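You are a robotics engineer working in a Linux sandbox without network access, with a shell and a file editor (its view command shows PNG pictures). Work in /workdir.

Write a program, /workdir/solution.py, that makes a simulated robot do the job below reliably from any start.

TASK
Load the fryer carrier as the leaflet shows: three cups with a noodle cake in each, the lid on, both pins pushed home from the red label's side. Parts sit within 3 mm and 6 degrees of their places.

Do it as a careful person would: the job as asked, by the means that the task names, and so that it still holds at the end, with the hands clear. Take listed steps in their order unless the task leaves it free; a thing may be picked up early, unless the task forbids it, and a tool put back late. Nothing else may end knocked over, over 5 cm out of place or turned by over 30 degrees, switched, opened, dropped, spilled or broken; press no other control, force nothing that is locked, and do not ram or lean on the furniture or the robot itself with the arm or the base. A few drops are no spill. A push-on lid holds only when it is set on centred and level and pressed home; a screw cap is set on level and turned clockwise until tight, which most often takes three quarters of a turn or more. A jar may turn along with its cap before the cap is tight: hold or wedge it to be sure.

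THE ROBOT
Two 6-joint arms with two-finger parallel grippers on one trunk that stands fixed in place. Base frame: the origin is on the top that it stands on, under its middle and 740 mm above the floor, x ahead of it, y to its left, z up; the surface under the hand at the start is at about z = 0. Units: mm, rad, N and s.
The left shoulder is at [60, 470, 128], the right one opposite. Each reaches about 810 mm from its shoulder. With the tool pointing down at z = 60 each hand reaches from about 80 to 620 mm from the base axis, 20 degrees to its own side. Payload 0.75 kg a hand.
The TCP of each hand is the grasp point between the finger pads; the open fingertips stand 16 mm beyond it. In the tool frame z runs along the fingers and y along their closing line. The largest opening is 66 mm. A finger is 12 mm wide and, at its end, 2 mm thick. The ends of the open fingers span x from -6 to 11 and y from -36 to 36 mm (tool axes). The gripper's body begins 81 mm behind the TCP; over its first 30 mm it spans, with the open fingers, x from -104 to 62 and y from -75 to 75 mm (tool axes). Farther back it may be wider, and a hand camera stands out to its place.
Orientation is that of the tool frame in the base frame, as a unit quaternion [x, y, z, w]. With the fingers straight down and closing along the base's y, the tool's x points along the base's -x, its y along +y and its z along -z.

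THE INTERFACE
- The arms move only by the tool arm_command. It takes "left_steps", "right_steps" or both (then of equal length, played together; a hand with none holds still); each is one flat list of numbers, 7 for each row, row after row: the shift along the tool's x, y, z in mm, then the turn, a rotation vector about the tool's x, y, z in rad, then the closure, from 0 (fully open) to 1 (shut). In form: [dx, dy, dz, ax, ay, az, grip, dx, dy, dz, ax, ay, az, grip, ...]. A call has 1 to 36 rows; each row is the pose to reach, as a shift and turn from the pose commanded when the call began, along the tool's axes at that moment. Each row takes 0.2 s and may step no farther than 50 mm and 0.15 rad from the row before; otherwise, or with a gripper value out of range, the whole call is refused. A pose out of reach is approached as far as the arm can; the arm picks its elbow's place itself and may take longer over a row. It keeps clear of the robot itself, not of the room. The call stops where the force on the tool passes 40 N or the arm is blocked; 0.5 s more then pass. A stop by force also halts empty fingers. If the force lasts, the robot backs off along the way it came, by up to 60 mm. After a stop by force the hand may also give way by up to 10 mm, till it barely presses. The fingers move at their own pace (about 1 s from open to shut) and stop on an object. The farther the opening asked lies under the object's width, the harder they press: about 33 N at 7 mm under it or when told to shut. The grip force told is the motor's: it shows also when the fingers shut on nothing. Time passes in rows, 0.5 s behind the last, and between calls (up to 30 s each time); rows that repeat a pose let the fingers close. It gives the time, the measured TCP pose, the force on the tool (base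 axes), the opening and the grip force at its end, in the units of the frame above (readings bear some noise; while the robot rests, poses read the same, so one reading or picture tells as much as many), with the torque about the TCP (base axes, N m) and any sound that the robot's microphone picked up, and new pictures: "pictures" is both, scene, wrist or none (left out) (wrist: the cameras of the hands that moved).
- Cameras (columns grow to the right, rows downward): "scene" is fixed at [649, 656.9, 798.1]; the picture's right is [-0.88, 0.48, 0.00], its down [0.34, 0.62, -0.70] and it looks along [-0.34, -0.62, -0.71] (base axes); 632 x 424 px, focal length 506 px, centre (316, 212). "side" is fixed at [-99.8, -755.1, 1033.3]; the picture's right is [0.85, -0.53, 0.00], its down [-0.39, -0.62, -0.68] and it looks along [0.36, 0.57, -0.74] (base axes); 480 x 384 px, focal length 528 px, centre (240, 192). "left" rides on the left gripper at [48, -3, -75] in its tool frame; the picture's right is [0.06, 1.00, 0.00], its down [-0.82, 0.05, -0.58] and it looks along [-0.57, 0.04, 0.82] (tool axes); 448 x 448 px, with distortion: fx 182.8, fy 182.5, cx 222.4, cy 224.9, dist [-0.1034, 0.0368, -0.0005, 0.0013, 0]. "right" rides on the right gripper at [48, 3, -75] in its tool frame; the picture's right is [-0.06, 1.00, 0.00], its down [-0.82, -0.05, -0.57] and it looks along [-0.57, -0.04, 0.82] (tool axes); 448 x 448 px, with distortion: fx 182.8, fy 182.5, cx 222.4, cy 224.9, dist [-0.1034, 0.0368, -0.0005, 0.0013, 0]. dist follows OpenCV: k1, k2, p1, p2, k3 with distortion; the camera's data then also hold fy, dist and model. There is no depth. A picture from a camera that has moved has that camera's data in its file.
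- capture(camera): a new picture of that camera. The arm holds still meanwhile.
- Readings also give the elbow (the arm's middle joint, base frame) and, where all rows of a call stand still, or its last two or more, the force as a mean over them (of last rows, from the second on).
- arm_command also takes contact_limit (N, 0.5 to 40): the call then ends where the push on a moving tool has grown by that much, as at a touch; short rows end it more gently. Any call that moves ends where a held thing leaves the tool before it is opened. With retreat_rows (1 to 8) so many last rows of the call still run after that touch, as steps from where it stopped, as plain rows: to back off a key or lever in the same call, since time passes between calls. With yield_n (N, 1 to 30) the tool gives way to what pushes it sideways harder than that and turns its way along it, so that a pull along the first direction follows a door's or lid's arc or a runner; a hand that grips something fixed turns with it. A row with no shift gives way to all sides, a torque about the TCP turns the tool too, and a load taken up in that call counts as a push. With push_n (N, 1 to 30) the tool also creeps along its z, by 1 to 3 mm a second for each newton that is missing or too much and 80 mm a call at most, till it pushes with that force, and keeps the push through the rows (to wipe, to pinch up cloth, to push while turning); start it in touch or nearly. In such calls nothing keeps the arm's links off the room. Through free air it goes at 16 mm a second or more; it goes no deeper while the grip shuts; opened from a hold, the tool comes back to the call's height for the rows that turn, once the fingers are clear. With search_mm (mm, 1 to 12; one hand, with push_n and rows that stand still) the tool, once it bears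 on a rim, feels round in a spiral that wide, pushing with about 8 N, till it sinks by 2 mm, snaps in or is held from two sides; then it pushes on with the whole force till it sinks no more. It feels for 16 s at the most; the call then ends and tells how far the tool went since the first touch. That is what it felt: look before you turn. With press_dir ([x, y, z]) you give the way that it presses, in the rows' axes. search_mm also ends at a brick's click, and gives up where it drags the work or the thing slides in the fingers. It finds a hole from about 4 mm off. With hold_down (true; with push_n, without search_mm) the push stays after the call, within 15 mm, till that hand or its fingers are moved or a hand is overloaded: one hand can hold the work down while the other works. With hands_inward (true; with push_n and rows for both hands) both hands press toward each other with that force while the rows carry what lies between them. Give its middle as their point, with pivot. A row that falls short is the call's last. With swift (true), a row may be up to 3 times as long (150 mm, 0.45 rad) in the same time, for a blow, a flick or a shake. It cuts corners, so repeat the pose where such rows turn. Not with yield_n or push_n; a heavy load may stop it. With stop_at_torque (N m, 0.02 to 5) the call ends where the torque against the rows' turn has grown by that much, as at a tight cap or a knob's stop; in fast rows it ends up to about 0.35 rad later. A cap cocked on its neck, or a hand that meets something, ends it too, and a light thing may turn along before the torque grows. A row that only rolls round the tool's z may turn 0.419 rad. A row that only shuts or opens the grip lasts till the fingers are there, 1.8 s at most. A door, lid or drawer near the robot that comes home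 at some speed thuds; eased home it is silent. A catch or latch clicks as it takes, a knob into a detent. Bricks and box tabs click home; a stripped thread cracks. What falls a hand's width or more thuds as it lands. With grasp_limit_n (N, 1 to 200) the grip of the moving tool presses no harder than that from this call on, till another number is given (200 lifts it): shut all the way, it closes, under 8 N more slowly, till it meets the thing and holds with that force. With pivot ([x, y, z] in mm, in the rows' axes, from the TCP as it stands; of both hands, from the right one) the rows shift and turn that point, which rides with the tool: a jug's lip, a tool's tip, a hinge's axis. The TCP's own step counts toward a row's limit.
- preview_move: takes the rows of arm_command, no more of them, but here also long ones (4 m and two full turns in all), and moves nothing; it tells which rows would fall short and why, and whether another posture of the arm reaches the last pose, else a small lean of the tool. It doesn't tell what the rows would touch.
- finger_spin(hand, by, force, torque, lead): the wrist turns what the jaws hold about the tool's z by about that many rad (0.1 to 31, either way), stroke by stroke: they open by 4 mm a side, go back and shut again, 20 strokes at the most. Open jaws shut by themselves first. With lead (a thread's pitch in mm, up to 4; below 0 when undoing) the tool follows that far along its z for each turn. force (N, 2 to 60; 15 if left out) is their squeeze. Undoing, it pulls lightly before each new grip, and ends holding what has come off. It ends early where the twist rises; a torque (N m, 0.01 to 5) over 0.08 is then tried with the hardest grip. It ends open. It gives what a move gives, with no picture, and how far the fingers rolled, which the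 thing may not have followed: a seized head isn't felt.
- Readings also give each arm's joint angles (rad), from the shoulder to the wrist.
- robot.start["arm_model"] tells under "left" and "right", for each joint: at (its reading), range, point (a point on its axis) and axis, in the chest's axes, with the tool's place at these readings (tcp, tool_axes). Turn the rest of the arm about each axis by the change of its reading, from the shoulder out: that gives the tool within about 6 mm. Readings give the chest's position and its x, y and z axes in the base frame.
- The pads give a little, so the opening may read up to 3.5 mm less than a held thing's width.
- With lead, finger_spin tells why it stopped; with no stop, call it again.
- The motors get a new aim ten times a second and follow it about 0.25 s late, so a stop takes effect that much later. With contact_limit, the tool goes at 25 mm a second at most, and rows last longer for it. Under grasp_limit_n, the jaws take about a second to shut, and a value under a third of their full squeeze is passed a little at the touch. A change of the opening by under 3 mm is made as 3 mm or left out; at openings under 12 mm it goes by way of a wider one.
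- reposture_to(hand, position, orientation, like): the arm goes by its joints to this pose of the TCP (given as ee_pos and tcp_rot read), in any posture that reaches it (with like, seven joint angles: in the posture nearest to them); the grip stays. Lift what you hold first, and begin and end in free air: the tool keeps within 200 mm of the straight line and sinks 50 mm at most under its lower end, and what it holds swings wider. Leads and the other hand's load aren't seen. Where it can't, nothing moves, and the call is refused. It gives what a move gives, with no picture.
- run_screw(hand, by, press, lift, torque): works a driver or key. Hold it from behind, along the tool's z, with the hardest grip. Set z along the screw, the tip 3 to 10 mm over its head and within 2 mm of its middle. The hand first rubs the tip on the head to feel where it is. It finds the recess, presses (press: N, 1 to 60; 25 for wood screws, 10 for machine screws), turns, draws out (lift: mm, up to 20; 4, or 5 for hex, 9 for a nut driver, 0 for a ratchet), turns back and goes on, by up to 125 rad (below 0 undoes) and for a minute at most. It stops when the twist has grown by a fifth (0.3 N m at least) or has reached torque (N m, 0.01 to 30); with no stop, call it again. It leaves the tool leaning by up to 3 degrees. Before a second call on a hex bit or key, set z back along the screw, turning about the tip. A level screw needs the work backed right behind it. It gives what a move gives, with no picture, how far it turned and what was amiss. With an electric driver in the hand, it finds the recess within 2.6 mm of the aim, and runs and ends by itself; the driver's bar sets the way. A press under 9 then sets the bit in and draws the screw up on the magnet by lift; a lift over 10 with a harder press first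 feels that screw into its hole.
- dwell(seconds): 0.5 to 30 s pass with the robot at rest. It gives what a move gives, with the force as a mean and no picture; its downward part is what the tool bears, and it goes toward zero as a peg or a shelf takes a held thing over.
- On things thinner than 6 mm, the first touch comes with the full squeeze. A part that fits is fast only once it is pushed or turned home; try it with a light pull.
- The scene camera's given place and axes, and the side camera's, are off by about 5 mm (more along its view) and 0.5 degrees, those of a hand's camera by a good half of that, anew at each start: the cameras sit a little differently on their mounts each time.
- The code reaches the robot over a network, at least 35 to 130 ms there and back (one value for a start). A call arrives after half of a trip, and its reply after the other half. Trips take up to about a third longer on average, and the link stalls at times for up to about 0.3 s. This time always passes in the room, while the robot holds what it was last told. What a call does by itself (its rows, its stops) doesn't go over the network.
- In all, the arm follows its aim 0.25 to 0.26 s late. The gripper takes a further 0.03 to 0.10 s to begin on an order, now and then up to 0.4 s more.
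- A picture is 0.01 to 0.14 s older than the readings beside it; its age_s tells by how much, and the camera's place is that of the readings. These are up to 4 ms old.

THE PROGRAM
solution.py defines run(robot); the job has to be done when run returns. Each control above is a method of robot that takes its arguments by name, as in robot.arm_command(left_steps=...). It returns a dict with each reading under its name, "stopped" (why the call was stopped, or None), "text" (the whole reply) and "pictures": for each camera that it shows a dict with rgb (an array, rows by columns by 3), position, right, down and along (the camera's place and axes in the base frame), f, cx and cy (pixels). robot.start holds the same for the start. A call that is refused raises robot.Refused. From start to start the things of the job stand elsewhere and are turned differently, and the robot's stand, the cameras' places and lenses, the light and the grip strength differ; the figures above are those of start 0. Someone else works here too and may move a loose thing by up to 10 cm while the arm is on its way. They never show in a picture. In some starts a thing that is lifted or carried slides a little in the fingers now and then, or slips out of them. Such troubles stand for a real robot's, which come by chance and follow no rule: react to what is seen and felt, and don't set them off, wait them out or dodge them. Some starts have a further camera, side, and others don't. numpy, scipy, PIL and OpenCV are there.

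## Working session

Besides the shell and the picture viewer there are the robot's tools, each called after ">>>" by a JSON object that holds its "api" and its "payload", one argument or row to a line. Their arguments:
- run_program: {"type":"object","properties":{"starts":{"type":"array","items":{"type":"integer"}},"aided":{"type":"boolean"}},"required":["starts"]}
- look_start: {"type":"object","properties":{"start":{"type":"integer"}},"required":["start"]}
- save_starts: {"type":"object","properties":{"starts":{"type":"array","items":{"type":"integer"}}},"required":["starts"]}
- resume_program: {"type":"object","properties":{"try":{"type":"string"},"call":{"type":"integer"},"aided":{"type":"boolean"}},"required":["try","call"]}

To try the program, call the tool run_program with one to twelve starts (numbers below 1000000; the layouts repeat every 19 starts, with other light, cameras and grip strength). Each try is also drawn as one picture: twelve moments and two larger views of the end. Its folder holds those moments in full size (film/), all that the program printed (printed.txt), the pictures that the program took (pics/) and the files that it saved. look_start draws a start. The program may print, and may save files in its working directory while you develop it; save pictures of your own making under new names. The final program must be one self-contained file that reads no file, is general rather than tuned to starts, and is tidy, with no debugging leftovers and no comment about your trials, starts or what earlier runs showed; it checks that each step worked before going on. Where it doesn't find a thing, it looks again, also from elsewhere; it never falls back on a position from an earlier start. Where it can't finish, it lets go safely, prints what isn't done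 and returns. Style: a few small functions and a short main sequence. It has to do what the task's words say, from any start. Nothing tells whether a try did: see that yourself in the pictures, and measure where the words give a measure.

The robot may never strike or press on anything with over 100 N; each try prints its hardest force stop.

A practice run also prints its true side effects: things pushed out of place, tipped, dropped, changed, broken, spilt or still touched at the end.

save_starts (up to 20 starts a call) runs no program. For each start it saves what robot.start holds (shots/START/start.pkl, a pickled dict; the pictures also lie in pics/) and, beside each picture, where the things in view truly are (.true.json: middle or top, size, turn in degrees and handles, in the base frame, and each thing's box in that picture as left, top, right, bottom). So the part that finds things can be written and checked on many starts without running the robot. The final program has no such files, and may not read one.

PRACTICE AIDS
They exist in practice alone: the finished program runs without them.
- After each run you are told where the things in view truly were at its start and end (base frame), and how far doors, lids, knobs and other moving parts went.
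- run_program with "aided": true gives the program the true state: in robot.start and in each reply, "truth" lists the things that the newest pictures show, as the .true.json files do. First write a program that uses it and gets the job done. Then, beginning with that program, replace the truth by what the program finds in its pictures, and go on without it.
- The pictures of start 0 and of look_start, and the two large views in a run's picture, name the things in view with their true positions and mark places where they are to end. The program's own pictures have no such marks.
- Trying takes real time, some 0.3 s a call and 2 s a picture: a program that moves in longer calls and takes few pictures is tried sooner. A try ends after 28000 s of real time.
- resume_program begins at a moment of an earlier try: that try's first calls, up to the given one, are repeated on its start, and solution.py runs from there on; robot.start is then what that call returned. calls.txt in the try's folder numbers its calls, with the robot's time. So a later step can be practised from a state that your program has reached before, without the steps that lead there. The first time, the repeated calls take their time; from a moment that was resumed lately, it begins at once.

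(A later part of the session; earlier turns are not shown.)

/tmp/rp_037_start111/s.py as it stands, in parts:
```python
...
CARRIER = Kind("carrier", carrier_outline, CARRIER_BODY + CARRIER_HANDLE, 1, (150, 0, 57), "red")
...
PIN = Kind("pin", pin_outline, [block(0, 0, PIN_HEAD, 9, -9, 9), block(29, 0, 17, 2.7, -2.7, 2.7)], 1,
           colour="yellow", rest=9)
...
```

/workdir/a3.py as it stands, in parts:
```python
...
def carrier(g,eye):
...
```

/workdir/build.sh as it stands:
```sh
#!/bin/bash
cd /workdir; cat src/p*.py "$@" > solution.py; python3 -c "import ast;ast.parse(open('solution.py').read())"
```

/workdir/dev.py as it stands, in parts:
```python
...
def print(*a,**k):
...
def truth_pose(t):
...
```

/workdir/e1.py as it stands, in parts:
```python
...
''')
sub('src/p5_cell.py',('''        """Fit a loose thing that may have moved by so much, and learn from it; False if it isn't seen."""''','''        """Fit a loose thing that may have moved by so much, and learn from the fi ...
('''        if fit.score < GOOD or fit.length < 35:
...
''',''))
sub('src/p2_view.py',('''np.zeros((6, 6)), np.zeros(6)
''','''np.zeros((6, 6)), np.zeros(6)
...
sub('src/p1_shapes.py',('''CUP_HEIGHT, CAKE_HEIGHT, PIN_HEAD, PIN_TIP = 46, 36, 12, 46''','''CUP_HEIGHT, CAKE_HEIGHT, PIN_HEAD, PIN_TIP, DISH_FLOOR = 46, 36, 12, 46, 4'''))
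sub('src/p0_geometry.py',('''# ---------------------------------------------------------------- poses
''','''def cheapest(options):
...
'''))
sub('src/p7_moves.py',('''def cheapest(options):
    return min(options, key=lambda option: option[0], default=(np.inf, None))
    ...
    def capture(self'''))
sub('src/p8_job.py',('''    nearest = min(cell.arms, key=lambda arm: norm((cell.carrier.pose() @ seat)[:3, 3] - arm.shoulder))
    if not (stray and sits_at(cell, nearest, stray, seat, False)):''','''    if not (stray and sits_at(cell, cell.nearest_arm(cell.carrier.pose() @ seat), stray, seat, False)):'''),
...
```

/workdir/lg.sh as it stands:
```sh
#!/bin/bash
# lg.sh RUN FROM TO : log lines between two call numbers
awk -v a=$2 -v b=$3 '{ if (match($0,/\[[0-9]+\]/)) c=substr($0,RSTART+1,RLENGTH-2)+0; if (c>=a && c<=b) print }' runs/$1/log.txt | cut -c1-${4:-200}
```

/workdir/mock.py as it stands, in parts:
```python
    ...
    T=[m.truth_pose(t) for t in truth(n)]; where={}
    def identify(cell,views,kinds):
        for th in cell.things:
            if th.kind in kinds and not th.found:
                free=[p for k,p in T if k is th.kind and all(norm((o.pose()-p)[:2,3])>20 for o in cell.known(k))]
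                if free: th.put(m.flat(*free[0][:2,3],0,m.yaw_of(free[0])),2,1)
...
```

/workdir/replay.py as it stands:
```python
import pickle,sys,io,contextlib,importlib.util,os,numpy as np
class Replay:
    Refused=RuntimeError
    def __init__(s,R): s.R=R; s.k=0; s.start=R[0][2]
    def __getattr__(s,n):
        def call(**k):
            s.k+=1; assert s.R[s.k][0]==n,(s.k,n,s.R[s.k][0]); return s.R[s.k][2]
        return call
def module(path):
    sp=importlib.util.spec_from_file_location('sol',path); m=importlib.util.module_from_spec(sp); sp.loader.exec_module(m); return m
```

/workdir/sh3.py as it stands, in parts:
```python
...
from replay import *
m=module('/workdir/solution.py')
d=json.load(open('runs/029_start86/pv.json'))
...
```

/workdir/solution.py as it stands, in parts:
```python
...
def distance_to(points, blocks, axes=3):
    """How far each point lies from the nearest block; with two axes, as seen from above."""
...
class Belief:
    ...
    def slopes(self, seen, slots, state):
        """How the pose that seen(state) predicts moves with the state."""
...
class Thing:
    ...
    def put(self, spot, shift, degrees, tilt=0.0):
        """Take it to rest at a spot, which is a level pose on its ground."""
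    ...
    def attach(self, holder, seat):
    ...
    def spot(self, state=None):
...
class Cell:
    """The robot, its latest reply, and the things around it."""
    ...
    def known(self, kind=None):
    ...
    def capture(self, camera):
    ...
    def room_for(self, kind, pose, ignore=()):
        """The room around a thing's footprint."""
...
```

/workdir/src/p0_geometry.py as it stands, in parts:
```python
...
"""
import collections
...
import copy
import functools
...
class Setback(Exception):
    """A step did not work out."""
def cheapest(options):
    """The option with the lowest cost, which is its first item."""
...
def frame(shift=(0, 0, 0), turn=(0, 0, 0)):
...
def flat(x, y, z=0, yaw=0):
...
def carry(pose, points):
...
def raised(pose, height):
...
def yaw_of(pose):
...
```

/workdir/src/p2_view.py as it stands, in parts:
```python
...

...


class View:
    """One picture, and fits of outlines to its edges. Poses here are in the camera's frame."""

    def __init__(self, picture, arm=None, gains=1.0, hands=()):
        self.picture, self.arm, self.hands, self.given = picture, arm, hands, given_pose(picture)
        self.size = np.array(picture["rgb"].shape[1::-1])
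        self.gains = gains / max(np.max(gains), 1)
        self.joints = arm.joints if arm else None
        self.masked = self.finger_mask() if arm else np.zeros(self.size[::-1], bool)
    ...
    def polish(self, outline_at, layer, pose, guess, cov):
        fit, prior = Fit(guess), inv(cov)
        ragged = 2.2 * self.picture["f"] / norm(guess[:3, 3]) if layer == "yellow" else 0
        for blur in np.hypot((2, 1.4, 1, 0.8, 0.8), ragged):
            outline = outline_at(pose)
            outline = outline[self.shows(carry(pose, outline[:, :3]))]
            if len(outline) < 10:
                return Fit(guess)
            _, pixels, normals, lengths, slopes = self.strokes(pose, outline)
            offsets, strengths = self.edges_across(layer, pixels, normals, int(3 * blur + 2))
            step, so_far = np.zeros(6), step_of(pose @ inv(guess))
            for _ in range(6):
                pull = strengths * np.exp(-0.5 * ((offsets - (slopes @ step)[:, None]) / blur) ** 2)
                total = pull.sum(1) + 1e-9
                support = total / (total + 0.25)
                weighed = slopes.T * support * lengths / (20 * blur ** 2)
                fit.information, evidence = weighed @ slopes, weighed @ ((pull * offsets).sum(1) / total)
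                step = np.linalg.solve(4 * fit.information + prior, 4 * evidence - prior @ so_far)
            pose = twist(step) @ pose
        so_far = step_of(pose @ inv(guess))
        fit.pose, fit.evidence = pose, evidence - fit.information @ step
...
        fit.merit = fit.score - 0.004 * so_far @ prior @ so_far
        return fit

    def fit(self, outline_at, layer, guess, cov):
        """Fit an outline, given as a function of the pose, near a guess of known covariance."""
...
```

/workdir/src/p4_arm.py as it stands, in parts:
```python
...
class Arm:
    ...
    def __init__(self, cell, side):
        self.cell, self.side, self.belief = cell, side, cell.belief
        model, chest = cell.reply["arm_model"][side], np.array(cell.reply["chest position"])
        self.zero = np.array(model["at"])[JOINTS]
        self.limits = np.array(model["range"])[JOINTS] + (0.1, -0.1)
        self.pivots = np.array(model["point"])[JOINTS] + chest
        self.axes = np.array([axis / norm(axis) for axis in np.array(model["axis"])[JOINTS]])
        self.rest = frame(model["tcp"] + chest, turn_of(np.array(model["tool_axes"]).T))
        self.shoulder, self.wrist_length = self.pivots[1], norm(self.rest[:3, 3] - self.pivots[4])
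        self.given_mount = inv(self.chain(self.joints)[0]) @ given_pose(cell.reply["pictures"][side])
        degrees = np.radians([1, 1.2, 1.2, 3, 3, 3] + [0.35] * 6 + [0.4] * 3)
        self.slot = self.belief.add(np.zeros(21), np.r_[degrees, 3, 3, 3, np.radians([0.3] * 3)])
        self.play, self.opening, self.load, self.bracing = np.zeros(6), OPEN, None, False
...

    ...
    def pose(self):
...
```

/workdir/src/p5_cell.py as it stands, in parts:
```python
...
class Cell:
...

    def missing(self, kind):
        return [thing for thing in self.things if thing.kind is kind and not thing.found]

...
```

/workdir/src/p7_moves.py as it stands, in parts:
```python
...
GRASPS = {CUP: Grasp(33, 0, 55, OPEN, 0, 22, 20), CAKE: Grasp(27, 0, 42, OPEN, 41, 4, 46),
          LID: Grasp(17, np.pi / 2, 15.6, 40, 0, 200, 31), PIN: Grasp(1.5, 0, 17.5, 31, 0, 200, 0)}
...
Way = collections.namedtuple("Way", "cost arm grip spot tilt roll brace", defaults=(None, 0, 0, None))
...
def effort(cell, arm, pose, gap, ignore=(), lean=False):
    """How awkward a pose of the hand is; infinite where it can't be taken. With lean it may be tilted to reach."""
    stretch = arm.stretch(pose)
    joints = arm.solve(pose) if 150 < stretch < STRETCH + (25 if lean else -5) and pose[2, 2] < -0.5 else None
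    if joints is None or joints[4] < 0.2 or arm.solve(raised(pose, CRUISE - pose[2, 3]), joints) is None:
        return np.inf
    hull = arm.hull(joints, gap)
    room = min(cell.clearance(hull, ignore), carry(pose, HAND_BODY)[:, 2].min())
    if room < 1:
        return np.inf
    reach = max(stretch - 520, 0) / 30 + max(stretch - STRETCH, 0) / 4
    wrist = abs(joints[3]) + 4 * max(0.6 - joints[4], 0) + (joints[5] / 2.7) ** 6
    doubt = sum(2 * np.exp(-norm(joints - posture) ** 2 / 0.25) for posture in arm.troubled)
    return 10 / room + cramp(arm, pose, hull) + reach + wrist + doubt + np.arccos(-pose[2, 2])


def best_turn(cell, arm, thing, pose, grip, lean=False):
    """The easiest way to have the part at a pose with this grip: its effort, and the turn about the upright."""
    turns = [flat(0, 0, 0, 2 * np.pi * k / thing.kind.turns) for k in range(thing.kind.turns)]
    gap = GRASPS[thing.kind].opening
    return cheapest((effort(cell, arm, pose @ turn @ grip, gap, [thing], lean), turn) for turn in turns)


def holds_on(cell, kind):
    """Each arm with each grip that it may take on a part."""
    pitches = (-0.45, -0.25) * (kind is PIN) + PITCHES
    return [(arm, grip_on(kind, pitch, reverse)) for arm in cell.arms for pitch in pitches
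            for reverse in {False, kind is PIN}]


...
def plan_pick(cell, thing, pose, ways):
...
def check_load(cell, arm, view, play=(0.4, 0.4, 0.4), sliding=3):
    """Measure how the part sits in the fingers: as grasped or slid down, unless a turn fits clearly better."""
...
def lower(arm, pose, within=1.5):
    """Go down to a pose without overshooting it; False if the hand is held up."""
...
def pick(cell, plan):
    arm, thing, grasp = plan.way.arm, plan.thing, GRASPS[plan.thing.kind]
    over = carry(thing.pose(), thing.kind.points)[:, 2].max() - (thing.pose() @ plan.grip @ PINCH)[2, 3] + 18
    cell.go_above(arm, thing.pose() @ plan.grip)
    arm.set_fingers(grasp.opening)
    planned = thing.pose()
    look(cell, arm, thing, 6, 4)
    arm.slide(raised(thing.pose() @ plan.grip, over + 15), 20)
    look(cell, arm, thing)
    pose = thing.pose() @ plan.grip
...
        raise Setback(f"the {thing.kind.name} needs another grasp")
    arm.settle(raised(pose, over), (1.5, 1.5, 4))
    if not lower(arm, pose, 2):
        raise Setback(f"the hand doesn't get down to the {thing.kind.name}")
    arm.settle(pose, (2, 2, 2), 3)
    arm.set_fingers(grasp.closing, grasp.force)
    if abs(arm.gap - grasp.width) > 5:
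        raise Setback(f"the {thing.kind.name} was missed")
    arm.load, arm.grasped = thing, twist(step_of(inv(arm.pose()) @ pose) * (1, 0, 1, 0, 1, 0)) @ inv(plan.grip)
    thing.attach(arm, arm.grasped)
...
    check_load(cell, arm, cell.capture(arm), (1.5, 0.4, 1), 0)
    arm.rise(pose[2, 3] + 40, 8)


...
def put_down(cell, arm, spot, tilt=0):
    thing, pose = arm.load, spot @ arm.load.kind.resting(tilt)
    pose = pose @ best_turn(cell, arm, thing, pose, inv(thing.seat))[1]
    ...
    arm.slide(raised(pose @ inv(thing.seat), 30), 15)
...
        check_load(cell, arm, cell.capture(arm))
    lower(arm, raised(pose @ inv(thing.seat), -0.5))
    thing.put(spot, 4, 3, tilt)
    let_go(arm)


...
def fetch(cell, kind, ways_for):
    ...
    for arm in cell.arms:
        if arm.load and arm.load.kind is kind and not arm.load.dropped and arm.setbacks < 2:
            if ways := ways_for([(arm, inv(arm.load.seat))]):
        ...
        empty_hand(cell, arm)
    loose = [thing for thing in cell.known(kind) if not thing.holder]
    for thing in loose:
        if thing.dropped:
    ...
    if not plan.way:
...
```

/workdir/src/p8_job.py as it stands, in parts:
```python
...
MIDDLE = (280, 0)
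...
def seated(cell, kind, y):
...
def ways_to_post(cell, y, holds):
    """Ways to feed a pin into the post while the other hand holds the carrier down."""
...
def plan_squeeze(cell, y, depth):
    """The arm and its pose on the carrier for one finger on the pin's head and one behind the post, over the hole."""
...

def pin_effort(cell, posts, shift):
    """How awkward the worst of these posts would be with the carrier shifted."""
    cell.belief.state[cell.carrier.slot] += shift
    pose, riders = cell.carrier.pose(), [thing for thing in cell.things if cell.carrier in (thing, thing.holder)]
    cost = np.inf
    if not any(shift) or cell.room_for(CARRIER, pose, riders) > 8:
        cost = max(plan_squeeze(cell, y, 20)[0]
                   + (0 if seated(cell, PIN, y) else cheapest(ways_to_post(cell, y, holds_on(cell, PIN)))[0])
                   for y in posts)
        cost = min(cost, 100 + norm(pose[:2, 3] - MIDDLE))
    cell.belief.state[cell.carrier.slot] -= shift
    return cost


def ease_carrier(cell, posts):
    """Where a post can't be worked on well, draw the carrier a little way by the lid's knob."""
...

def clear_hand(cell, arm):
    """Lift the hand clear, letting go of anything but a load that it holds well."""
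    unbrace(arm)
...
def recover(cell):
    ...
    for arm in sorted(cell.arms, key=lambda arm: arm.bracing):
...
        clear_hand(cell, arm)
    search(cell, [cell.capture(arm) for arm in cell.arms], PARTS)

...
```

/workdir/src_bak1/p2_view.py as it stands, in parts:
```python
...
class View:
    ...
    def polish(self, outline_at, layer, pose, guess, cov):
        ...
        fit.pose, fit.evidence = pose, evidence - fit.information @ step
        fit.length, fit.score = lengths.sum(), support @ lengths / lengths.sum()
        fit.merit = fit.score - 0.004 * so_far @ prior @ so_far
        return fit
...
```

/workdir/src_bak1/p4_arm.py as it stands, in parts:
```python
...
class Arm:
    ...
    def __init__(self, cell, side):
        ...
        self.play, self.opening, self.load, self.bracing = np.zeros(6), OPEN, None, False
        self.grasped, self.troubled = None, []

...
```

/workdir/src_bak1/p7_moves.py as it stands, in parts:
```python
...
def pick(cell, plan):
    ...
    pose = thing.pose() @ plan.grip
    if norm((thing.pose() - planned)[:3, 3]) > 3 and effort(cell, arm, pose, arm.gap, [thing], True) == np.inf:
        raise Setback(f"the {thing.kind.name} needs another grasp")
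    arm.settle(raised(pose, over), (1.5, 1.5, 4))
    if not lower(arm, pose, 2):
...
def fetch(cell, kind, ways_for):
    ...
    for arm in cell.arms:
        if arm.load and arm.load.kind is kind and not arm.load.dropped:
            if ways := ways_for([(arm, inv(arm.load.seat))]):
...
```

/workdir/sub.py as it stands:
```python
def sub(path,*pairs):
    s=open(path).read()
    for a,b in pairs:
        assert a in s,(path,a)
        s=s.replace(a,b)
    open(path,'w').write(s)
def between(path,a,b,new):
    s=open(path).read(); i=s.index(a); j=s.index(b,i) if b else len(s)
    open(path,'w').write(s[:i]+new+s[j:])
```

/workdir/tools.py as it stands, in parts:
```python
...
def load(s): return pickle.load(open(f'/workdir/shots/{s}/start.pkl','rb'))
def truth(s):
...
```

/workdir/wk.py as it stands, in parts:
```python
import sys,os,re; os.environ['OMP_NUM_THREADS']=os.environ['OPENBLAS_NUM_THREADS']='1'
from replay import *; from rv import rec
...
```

```bash
cd /workdir && grep -n "weak\|setbacks" src/*.py | head; python3 - <<'E'
from sub import *
sub('src/p2_view.py',
("        fit.length, fit.score = lengths.sum(), support @ lengths / lengths.sum()\n",
 "        fit.length, fit.score = lengths.sum(), score_of(support, lengths, slopes[:, :3])\n"),
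("class View:",'''def score_of(support, lengths, slopes):
    """The share of an outline that lies on edges; less where hardly any edge stops it from sliding some way."""
    share = support @ lengths / lengths.sum()
    held, whole = (slopes.T * lengths * support) @ slopes, (slopes.T * lengths) @ slopes
    slack = 0.002 * np.trace(whole) * np.eye(3)
    return min(share, np.linalg.eigvals(inv(whole + slack) @ (held + share * slack)).real.min() + 0.27)


class View:'''))
sub('src/p0_geometry.py',("import collections\n","import collections\nimport contextlib\n"))
sub('src/p7_moves.py',
("""    if norm((thing.pose() - planned)[:3, 3]) > 3 and effort(cell, arm, pose, arm.gap, [thing], True) == np.inf:
        raise Setback(f"the {thing.kind.name} needs another grasp")
""","""    moved = norm((thing.pose() - planned)[:3, 3])
    if moved > 15 or moved > 3 and effort(cell, arm, pose, arm.gap, [thing], True) == np.inf:
        raise Setback(f"the {thing.kind.name} needs another grasp")
"""),
("""    check_load(cell, arm, cell.capture(arm))
    lower(arm, raised(pose @ inv(thing.seat), -0.5))""","""    with contextlib.suppress(Setback):
        check_load(cell, arm, cell.capture(arm))
    lower(arm, raised(pose @ inv(thing.seat), -0.5))"""),
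("    thing.attach(arm, arm.grasped)\n","    thing.attach(arm, arm.grasped)\n    arm.setbacks = 0\n"),
("and not arm.load.dropped:","and not arm.load.dropped and arm.setbacks < 2:"))
sub('src/p4_arm.py',("self.grasped, self.troubled = None, []","self.grasped, self.setbacks, self.troubled = None, 0, []"))
sub('src/p8_job.py',("        clear_hand(cell, arm)\n","        arm.setbacks += 1\n        clear_hand(cell, arm)\n"))
E
./build.sh dev.py && cat > mc.py <<'E'
# feasibility after one thing has been moved: mc.py KIND N STARTS...
import sys,time,functools,os; os.environ['OMP_NUM_THREADS']=os.environ['OPENBLAS_NUM_THREADS']='1'
from replay import *; from tools import *; from numpy.linalg import norm
os.makedirs('/tmp/mc%d'%os.getpid()); os.chdir('/tmp/mc%d'%os.getpid()); m=module('/workdir/solution.py'); m.QUIET[0]=True
kind=getattr(m,sys.argv[1]); tot=bad=0
for s in map(int,sys.argv[3:]):
    class Rb: start=load(s)
    cell=m.Cell(Rb); rng=np.random.default_rng(s)
    for t in truth(s):
        k,p=m.truth_pose(t); f=[x for x in cell.things if x.kind is k and not x.found]
        if f: f[0].put(m.flat(*p[:2,3],4*(k is m.CAKE),m.yaw_of(p)),1,1)
    for k,z in ((m.CUP,m.FLOOR),(m.CAKE,m.FLOOR+3),(m.LID,m.RIM)):
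        if k is kind: break
        for t,y in zip(cell.known(k),(0,-68,68)): t.attach(cell.carrier,m.flat(0,y,z))
    for th in cell.known(kind):
        home=th.spot()
        for _ in range(int(sys.argv[2])):
            a,d=rng.uniform(0,6.28),rng.uniform(45,100); spot=m.flat(d*np.cos(a),d*np.sin(a))@home
            if cell.room_for(kind,spot,[th]+cell.known(m.DISH)*(kind is m.CAKE))<8: continue
            th.put(spot,1,1); ways=[m.Way(0,*h) for h in m.holds_on(cell,kind)]; c=m.plan_pick(cell,th,th.pose(),ways).cost; tot+=1
            if c>15:
                bad+=1; near=min([o for o in cell.known() if o is not th],key=lambda o:m.distance_to(m.carry(np.linalg.inv(o.pose())@th.pose(),kind.points),o.kind.blocks,2).min())
                print(s,spot[:2,3].round(),round(np.degrees(m.yaw_of(spot))),'cost %.0f'%c,'room %.0f'%cell.room_for(kind,spot,[th]),near.kind.name,'sh %.0f'%min(norm(spot[:2,3]-a.shoulder[:2]) for a in cell.arms),flush=True)
        th.put(home,1,1)
print(kind.name,bad,'of',tot)
E
(python3 mc.py PIN 8 $(seq 0 18) > o1.txt & (python3 mc.py LID 8 $(seq 0 18); python3 mc.py CUP 3 $(seq 0 18)) > o2.txt; wait); cat o1.txt o2.txt
```

```text
1 [140. 377.] -98 cost inf room 12 carrier sh 123
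12 [35. 52.] 170 cost inf room 9 pin sh 419
pin 2 of 240
5 [684. 353.] 0 cost inf room 60 leaflet sh 635
7 [723. 319.] 172 cost inf room 60 leaflet sh 680
lid 2 of 135
cup 0 of 113
```

```bash
cd /workdir && ./lg.sh 037_start97 666 680 170 | tail -22; grep "CONFIRM.*leaf" runs/037_start97/log.txt; cat > t1.py <<'E'
import sys,os
from replay import *; from tools import *; from numpy.linalg import norm
os.chdir('/tmp/w'); m=module('/workdir/solution.py'); m.QUIET[0]=True
class Rb: start=load(2)
cell=m.Cell(Rb)
for t in truth(2):
    k,p=m.truth_pose(t); f=[x for x in cell.things if x.kind is k and not x.found]
    if f: f[0].put(m.flat(*p[:2,3],4*(k is m.CAKE),m.yaw_of(p)),1,1)
th=min(cell.known(m.PIN),key=lambda t:-t.pose()[0,3])
for x in (490,495,499,503,510):
    th.put(m.flat(x,-89,0,np.pi/2),1,1); ways=[m.Way(0,*h) for h in m.holds_on(cell,m.PIN)]; print(x,[round(m.plan_pick(cell,th,th.pose(),[w]).cost,1) for w in ways if m.plan_pick(cell,th,th.pose(),[w]).cost<99])
E
python3 t1.py
```

```text
  fit 458 [672] obse pin 0.16 len 281 moved [  6.8 -17.2   0.6] [-0.  -0.  -2.5] at [475.8 -35.1   9.6]
Setback: the pin is not where it was
  fit 459 [677] obse pin 0.67 len 17 moved [  0.7 -10.3  -0.1] [-0.  0.  0.] at [ 740.7 -306.3    8.9]
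CONFIRM [677] pin False  [ 740. -296.] [469. -18.] 95  tilt 0.0
  fit 460 [677] obse pin 0.49 len 45 moved [-5.4 -5.9 -0.6] [-0.   0.1  0.1] at [ 738.6 -337.9    8.4]
CONFIRM [677] pin False  [ 744. -332.] [469. -18.] 95  tilt 0.0
  fit 461 [676] obse pin 0.77 len 181 moved [ 3.5 -2.7  0.2] [-0.  -0.   1.3] at [495.5 -86.7   9.2]
CONFIRM [677] pin True sure [492. -84.] [495.4 -86.7] 91 err 4.2 1 tilt 0.0
  pin_effort [0. 0. 0.] 17.1
Setback: no way to reach the pin
  pin_effort [0. 0. 0.] 17.1
Setback: no way to reach the pin
  pin_effort [0. 0. 0.] 17.1
Setback: no way to reach the pin
  pin_effort [0. 0. 0.] 17.1
Setback: no way to reach the pin
  pin_effort [0. 0. 0.] 17.1
Setback: no way to reach the pin
  pin_effort [0. 0. 0.] 17.1
Setback: no way to reach the pin
Not done: pin 2
rss 474
CONFIRM [37] leaflet True sure [ 632. -124.] [ 621.1 -122.4] 1 err 4.7 -0 tilt 0.0
490 [np.float64(5.2), np.float64(5.4), np.float64(4.9)]
495 []
499 []
503 []
510 []
```

```bash
cd /workdir && python3 - <<'E'
from sub import *
between('src/p7_moves.py','def best_turn(','def holds_on(','''def best_turn(cell, arm, thing, pose, grip, lean=False):
    """The easiest way to have the part at a pose with this grip: its effort, and the part's turn about its axis."""
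    turns = [flat(0, 0, 0, 2 * np.pi * k / thing.kind.turns) for k in range(thing.kind.turns)]
    if lean and thing.kind is PIN:
        turns += [frame(turn=(roll, 0, 0)) for roll in (-0.2, -0.1, 0.1, 0.2)]
    gap = GRASPS[thing.kind].opening
    return cheapest((effort(cell, arm, pose @ turn @ grip, gap, [thing], lean) + 25 * abs(turn[2, 1]), turn)
                    for turn in turns)


''')
sub('src/p7_moves.py',("STRETCH + (25 if lean else -5)","STRETCH + (70 if lean else -5)"),
("(1, 0, 1, 0, 1, 0)) @ inv(plan.grip)","(1, 0, 1, 0, 1, 0)) @ inv(plan.way.grip)"))
sub('mock.py',("    def identify(cell,views,kinds):","""    if os.environ.get('MOVE'):
        class Rb: start=load(n)
        c=m.Cell(Rb)
        for k,p in T:
            f=[x for x in c.things if x.kind is k and not x.found]
            if f: f[0].put(m.flat(*p[:2,3],0,m.yaw_of(p)),1,1)
        i=[k for k,_ in T].index(m.CARRIER)
        for _ in range(200):
            a,d=rng.uniform(0,6.28),rng.uniform(50,95); p=m.flat(d*np.cos(a),d*np.sin(a))@T[i][1]
            if c.room_for(m.CARRIER,p,[c.carrier])>8: T[i]=(m.CARRIER,p); print('carrier',p[:2,3],'%.0f'%np.degrees(m.yaw_of(p)),'room %.0f'%c.room_for(m.CARRIER,p,[c.carrier])); break
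    def identify(cell,views,kinds):"""))
E
./build.sh dev.py; python3 t1.py; (MOVE=1 timeout 560 python3 mock.py 0 0 1 2 3 4 5 6 7 8 > o1.txt 2>&1 & MOVE=1 timeout 560 python3 mock.py 0 9 10 11 12 13 14 15 16 17 18 > o2.txt 2>&1; wait; cat o1.txt o2.txt | sed 's/^\[[0-9]*\]//' | uniq)
```

```text
490 [np.float64(25.6), np.float64(17.8), np.float64(19.0), np.float64(10.3), np.float64(10.2), np.float64(6.8), np.float64(4.8), np.float64(5.4), np.float64(4.4), np.float64(9.4), np.float64(7.6), np.float64(18.3), np.float64(10.5), np.float64(25.8)]
495 [np.float64(26.7), np.float64(20.0), np.float64(20.0), np.float64(11.1), np.float64(7.5), np.float64(5.4), np.float64(6.3), np.float64(5.0), np.float64(10.8), np.float64(19.6), np.float64(27.0)]
499 [np.float64(28.0), np.float64(21.1), np.float64(12.6), np.float64(7.7), np.float64(6.8), np.float64(7.9), np.float64(6.3), np.float64(12.4), np.float64(21.0), np.float64(28.4)]
503 [np.float64(31.0), np.float64(23.7), np.float64(17.0), np.float64(11.6), np.float64(10.4), np.float64(11.8), np.float64(13.1), np.float64(17.5), np.float64(24.3), np.float64(32.5)]
510 []
carrier [341.  105.7] 0 room 14
0 calls 393 59s DONE 
carrier [367.5  98.3] -5 room 31
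1 calls 394 57s DONE 
carrier [296.3 114.7] -175 room 12
2 calls 401 66s DONE 
carrier [425.2  28.5] -2 room 13
3 calls 374 45s DONE 
carrier [298.8 115.9] 0 room 16
4 calls 390 64s DONE 
carrier [281.5  44.8] 3 room 8
5 calls 372 41s DONE 
carrier [406.  100.6] 89 room 11
6 calls 409 109s DONE 
carrier [314.4 158.5] -1 room 21
7 calls 393 57s DONE 
carrier [435.9  -6.6] -2 room 23
8 calls 355 21s DONE 
carrier [253.4 111.2] 6 room 20
9 calls 392 68s DONE 
carrier [363.7  37.1] 2 room 30
10 calls 356 31s DONE 
carrier [274.8  20.8] -9 room 49
11 calls 353 40s DONE 
carrier [244.6  20.1] 4 room 40
12 calls 354 45s DONE 
carrier [370.5  45. ] 1 room 18
13 calls 357 30s DONE 
carrier [264.4 114.6] -1 room 48
14 calls 355 37s DONE 
carrier [349.   65.8] 0 room 38
15 calls 395 62s DONE 
carrier [156.3  69.7] -11 room 29
16 calls 378 42s DONE 
carrier [299.9 179.8] 4 room 15
17 calls 394 53s DONE 
carrier [295.8  78.3] 1 room 10
 Setback: no way to reach the pin
 Not done: pin 2
18 calls 327 131s FAIL 
```

```bash
cd /workdir && python3 - <<'E'
from sub import *
between('src/p8_job.py','def pin_effort(','def ease_carrier(','''def pin_effort(cell, posts, shift):
    """How awkward the worst of these posts, or of the loose pins, would be with the carrier shifted."""
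    cell.belief.state[cell.carrier.slot] += shift
    pose, riders = cell.carrier.pose(), [thing for thing in cell.things if cell.carrier in (thing, thing.holder)]
    cost, holds = np.inf, holds_on(cell, PIN)
    if not any(shift) or cell.room_for(CARRIER, pose, riders) > 8:
        costs = [plan_squeeze(cell, y, 20)[0] + (0 if seated(cell, PIN, y) else cheapest(ways_to_post(cell, y, holds))[0])
                 for y in posts]
        costs += [plan_pick(cell, pin, pin.pose(), [Way(0, *hold) for hold in holds]).cost for pin in cell.loose(PIN)]
        cost = min(max(costs), 100 + norm(pose[:2, 3] - MIDDLE))
    cell.belief.state[cell.carrier.slot] -= shift
    return cost


''')
sub('src/p5_cell.py',("    def missing(self","    def loose(self, kind):\n        return [thing for thing in self.known(kind) if not thing.holder]\n\n    def missing(self"))
sub('src/p7_moves.py',("    loose = [thing for thing in cell.known(kind) if not thing.holder]\n","    loose = cell.loose(kind)\n"))
E
./lg.sh 037_start101 226 292 170 | grep -v "^  fit\|settle" | head -30; python3 tr.py 037_start101 283 292 noodle v; echo; ./lg.sh 037_start112 680 700 170 | grep -v "settle" | head -24;  python3 tr.py 037_start112 684 700 pin v | head -20; ./lg.sh 037_start109 60 76 150 | grep -v "^  fit"
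```

```text
  lower [230] True 2 [0.4 0.8 0.3] [-0.1 -0.3  0.2] [1.9, -2.1, 5.1]
  fingers [231] left 0 54.9 21.1
  load [232] cup ref [ 0.7 -0.   0.1] [-0.2  0.4  0. ]
   [233] ['stopped in row 6 (left hand): the held thing left the tool; the commanded pose is now the measured one']
Setback: the left arm stopped in row 6 (left hand): the held thing left the tool; the commanded pose is now the measured one
CONFIRM [239] cup True sure [400. 308.] [400.  309.8] 0 err 4.3 0 tilt 0.0
CONFIRM [250] cup True sure [400.  309.8] [399.3 309.8] 0 err 4.5 0 tilt 0.0
  open False 1.0
  open False 1.0
  open False 1.0
  open False 1.0
  open False 1.0
PICK [250] cup left cost 1.7 [399.9 307.9  43.1] pitch 0.05 [ 0.4  0.2  1.9  0.1  1.  -0.9]
  lower [259] True 2 [-0.4  1.1  0.2] [ 0.1 -0.3 -0.1] [2.2, -0.2, 4.9]
  fingers [260] left 0 54.7 20.9
  load [261] cup ref [ 0.7 -0.   0.1] [ 0.3 -0.7 -0. ]
  load [265] cup  [0.3 0.1 3.6] [0.2 1.9 0. ]
  load [267] cup  [ 0.3 -0.   3.9] [-0.1  1.4  0. ]
  ENTRY a cup left 0.06 -0.1 0.0 -1.3 0.3 0.0 0.0 -1.1 1.0
  feel [274] True 1 [-1.  -0.3  0.8] [-0.2  0.1 -0. ] [2.3, -3.7, 5.2]
  lower [275] True 1 [ 0.6 -0.4  2.3] [-0.2 -0.3 -0.1] [0.1, -0.2, 6.7]
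  load [276] cup  [0.  0.  4.9] [ 0.3  0.4 -0. ]
Done: cup 3
   call 279 cpu 91 rier(419,110,43|-1,0) cup(486,35,31|-115,0) cup(351,37,31|79,0) cup(417,35,31|-83,0)
PICK [279] cake left cost 4.2 [ 198.5 -103.5   40.6] pitch 0.62 [ 1.2  0.6  1.4  0.6  0.7 -0.9]
  lower [288] True 2 [ 0.5 -0.3 -0.5] [ 0.  -0.2  0. ] [1.4, -3.2, 4.4]
   [289] ['stopped in row 4 (left hand): the held thing left the tool; the commanded pose is now the measured one']
   [290] ['stopped in row 3 (left hand): the held thing left the tool; the commanded pose is now the measured one']
  fingers [290] left 41 36.5 10.6
Setback: the cake was missed
283     (204,-105,22|-113,0) (234,-200,22|-73,0) (323,-157,22|-33,0)
284 l 6 584.5 [204.6, -100.8, 83.3] 66.1 [1.7, -3.8, 5.9]  []
286 l 3 586.0 [206.1, -101.6, 68.2] 66.1 [1.5, -2.7, 5.0]  []
287 l 5 587.6 [206.2, -101.4, 49.0] 66.1 [1.1, -3.8, 5.7]  []
288 l 3 588.9 [206.2, -101.8, 41.1] 66.1 [1.4, -3.2, 4.4]  []
289 l 4 592.6 [204.6, -101.4, 39.8] 42.7 [-1.1, 1.3, -0.1] stopped in row 4 (left hand): the held thing left the tool;  []
290 l 3 593.6 [204.6, -101.4, 39.9] 36.5 [-0.2, 1.7, 0.8] stopped in row 3 (left hand): the held thing left the tool;  []
291 l 4 595.2 [204.5, -101.4, 39.9] 51.3 [-1.7, 3.6, 0.0]  []
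292 l 13 598.4 [204.5, -100.1, 216.5] 51.3 [-1.0, 2.5, -7.7]  []

  lower [680] True 2 [-0.6  0.3  1. ] [ 0.3  0.4 -0.3] [2.1, 2.9, 6.1]
  fit 485 [684] meas pin 0.61 len 187 moved [ 0.1 -0.  -0.1] [ 0.   1.2 -0.8] at [261.9 219.3 155.9]
  fit 486 [684] meas pin 0.62 len 187 moved [-1.2 -0.1 -0.5] [-0.1  2.1 -0.9] at [260.5 219.1 155.6]
  load [684] pin  [0.1 0.  0. ] [ 0.6 -1.1  0.5]
  fit 487 [687] meas pin 0.60 len 134 moved [-0.1 -0.1  0.1] [ 0.  -0.  -0.7] at [262.8 220.   68.2]
  fit 488 [687] meas pin 0.60 len 135 moved [-1.  -0.1 -0.2] [ 0.   0.4 -0.7] at [261.9 219.9  67.9]
  load [687] pin  [-0.1  0.  -0. ] [0.5 0.  0.5]
  fit 489 [687] obse carrier 0.68 len 429 moved [-1.7 -0.3 -0.1] [0.  0.1 0.4] at [331.1 110.6  -0.1]
  fit 490 [688] obse carrier 0.71 len 545 moved [ 0.1 -2.6 -0.2] [-0.3 -0.   0.1] at [331.4 108.   -0.2]
  fit 491 [688] meas pin 0.72 len 29 moved [0.2 0.  0.5] [ 0.   0.5 -0. ] at [263.2 219.8  68.6]
  across [688] z,slope 68.5 1.0 -> 68.4 1.0 [(68.0, 179)]
  fit 492 [692] meas pin 0.65 len 48 moved [-0.   0.   0.3] [ 0.2  0.  -0.4] at [275.1 218.9  67.6]
  fit 493 [692] meas pin 0.65 len 46 moved [-1.6 -0.1  0.2] [ 0.3 -0.9 -0.3] at [273.5 218.8  67.5]
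Setback: the pin has slipped
684     (278,222,156|93,180) (336,2,67|-86,0)
685 l 7 1296.5 [262.6, 224.6, 84.2] 17.6 [1.8, -0.7, 4.0]  []
686 l 5 1298.1 [266.0, 225.9, 73.9] 17.6 [-1.2, -0.2, 3.4]  []
687     (279,224,68|93,179) (336,2,67|-86,0)
689 l 2 1299.9 [271.8, 224.4, 72.8] 17.6 [-9.8, 5.6, -0.3]  []
690 l 3 1301.1 [274.8, 224.2, 73.9] 17.6 [-8.3, 5.8, -0.3]  []
691 l 3 1302.3 [278.1, 224.4, 73.3] 17.6 [-12.2, 4.9, -0.1]  []
692     (291,223,67|94,180) (336,2,67|-86,0)
693 l 3 1303.8 [262.7, 224.2, 71.4] 17.6 [10.5, -5.8, -4.2]  []
694     (276,222,65|94,179) (336,2,67|-86,0)
695 l 10 1306.5 [264.2, 222.3, 202.1] 17.6 [0.8, -0.4, -6.8]  []
696     (277,222,197|94,180) (336,2,67|-86,0)
697 r 5 1308.3 [339.5, 99.4, 110.3] 0.0 [-2.6, -1.4, -4.0]  []
698 r 5 1309.9 [340.7, 107.3, 153.5] 0.0 [4.0, 4.9, -4.5]  []
699 r 4 1312.1 [340.4, 107.4, 155.7] 65.9 [6.8, 7.9, -4.2]  []
700 r 5 1313.7 [339.0, 107.3, 212.6] 65.9 [1.0, 1.0, -6.9]  []
  settle True 1 [ 0.  -1.  -0.5] [ 0.1 -0.1 -0.1]
  lower [68] True 2 [ 0.4  0.1 -1.1] [-0.1 -0.1  0.4] [1.4, 0.0, 5.4]
  settle True 0 [ 0.4  0.1 -1.1] [-0.1 -0.1  0.4]
  fingers [69] left 0 54.5 19.1
  load [70] cup ref [-0.4 -0.1  0.6] [ 0.1 -0.3 -0. ]
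  fingers [74] left 0 0.0 25.9
Setback: the way is out of reach
```

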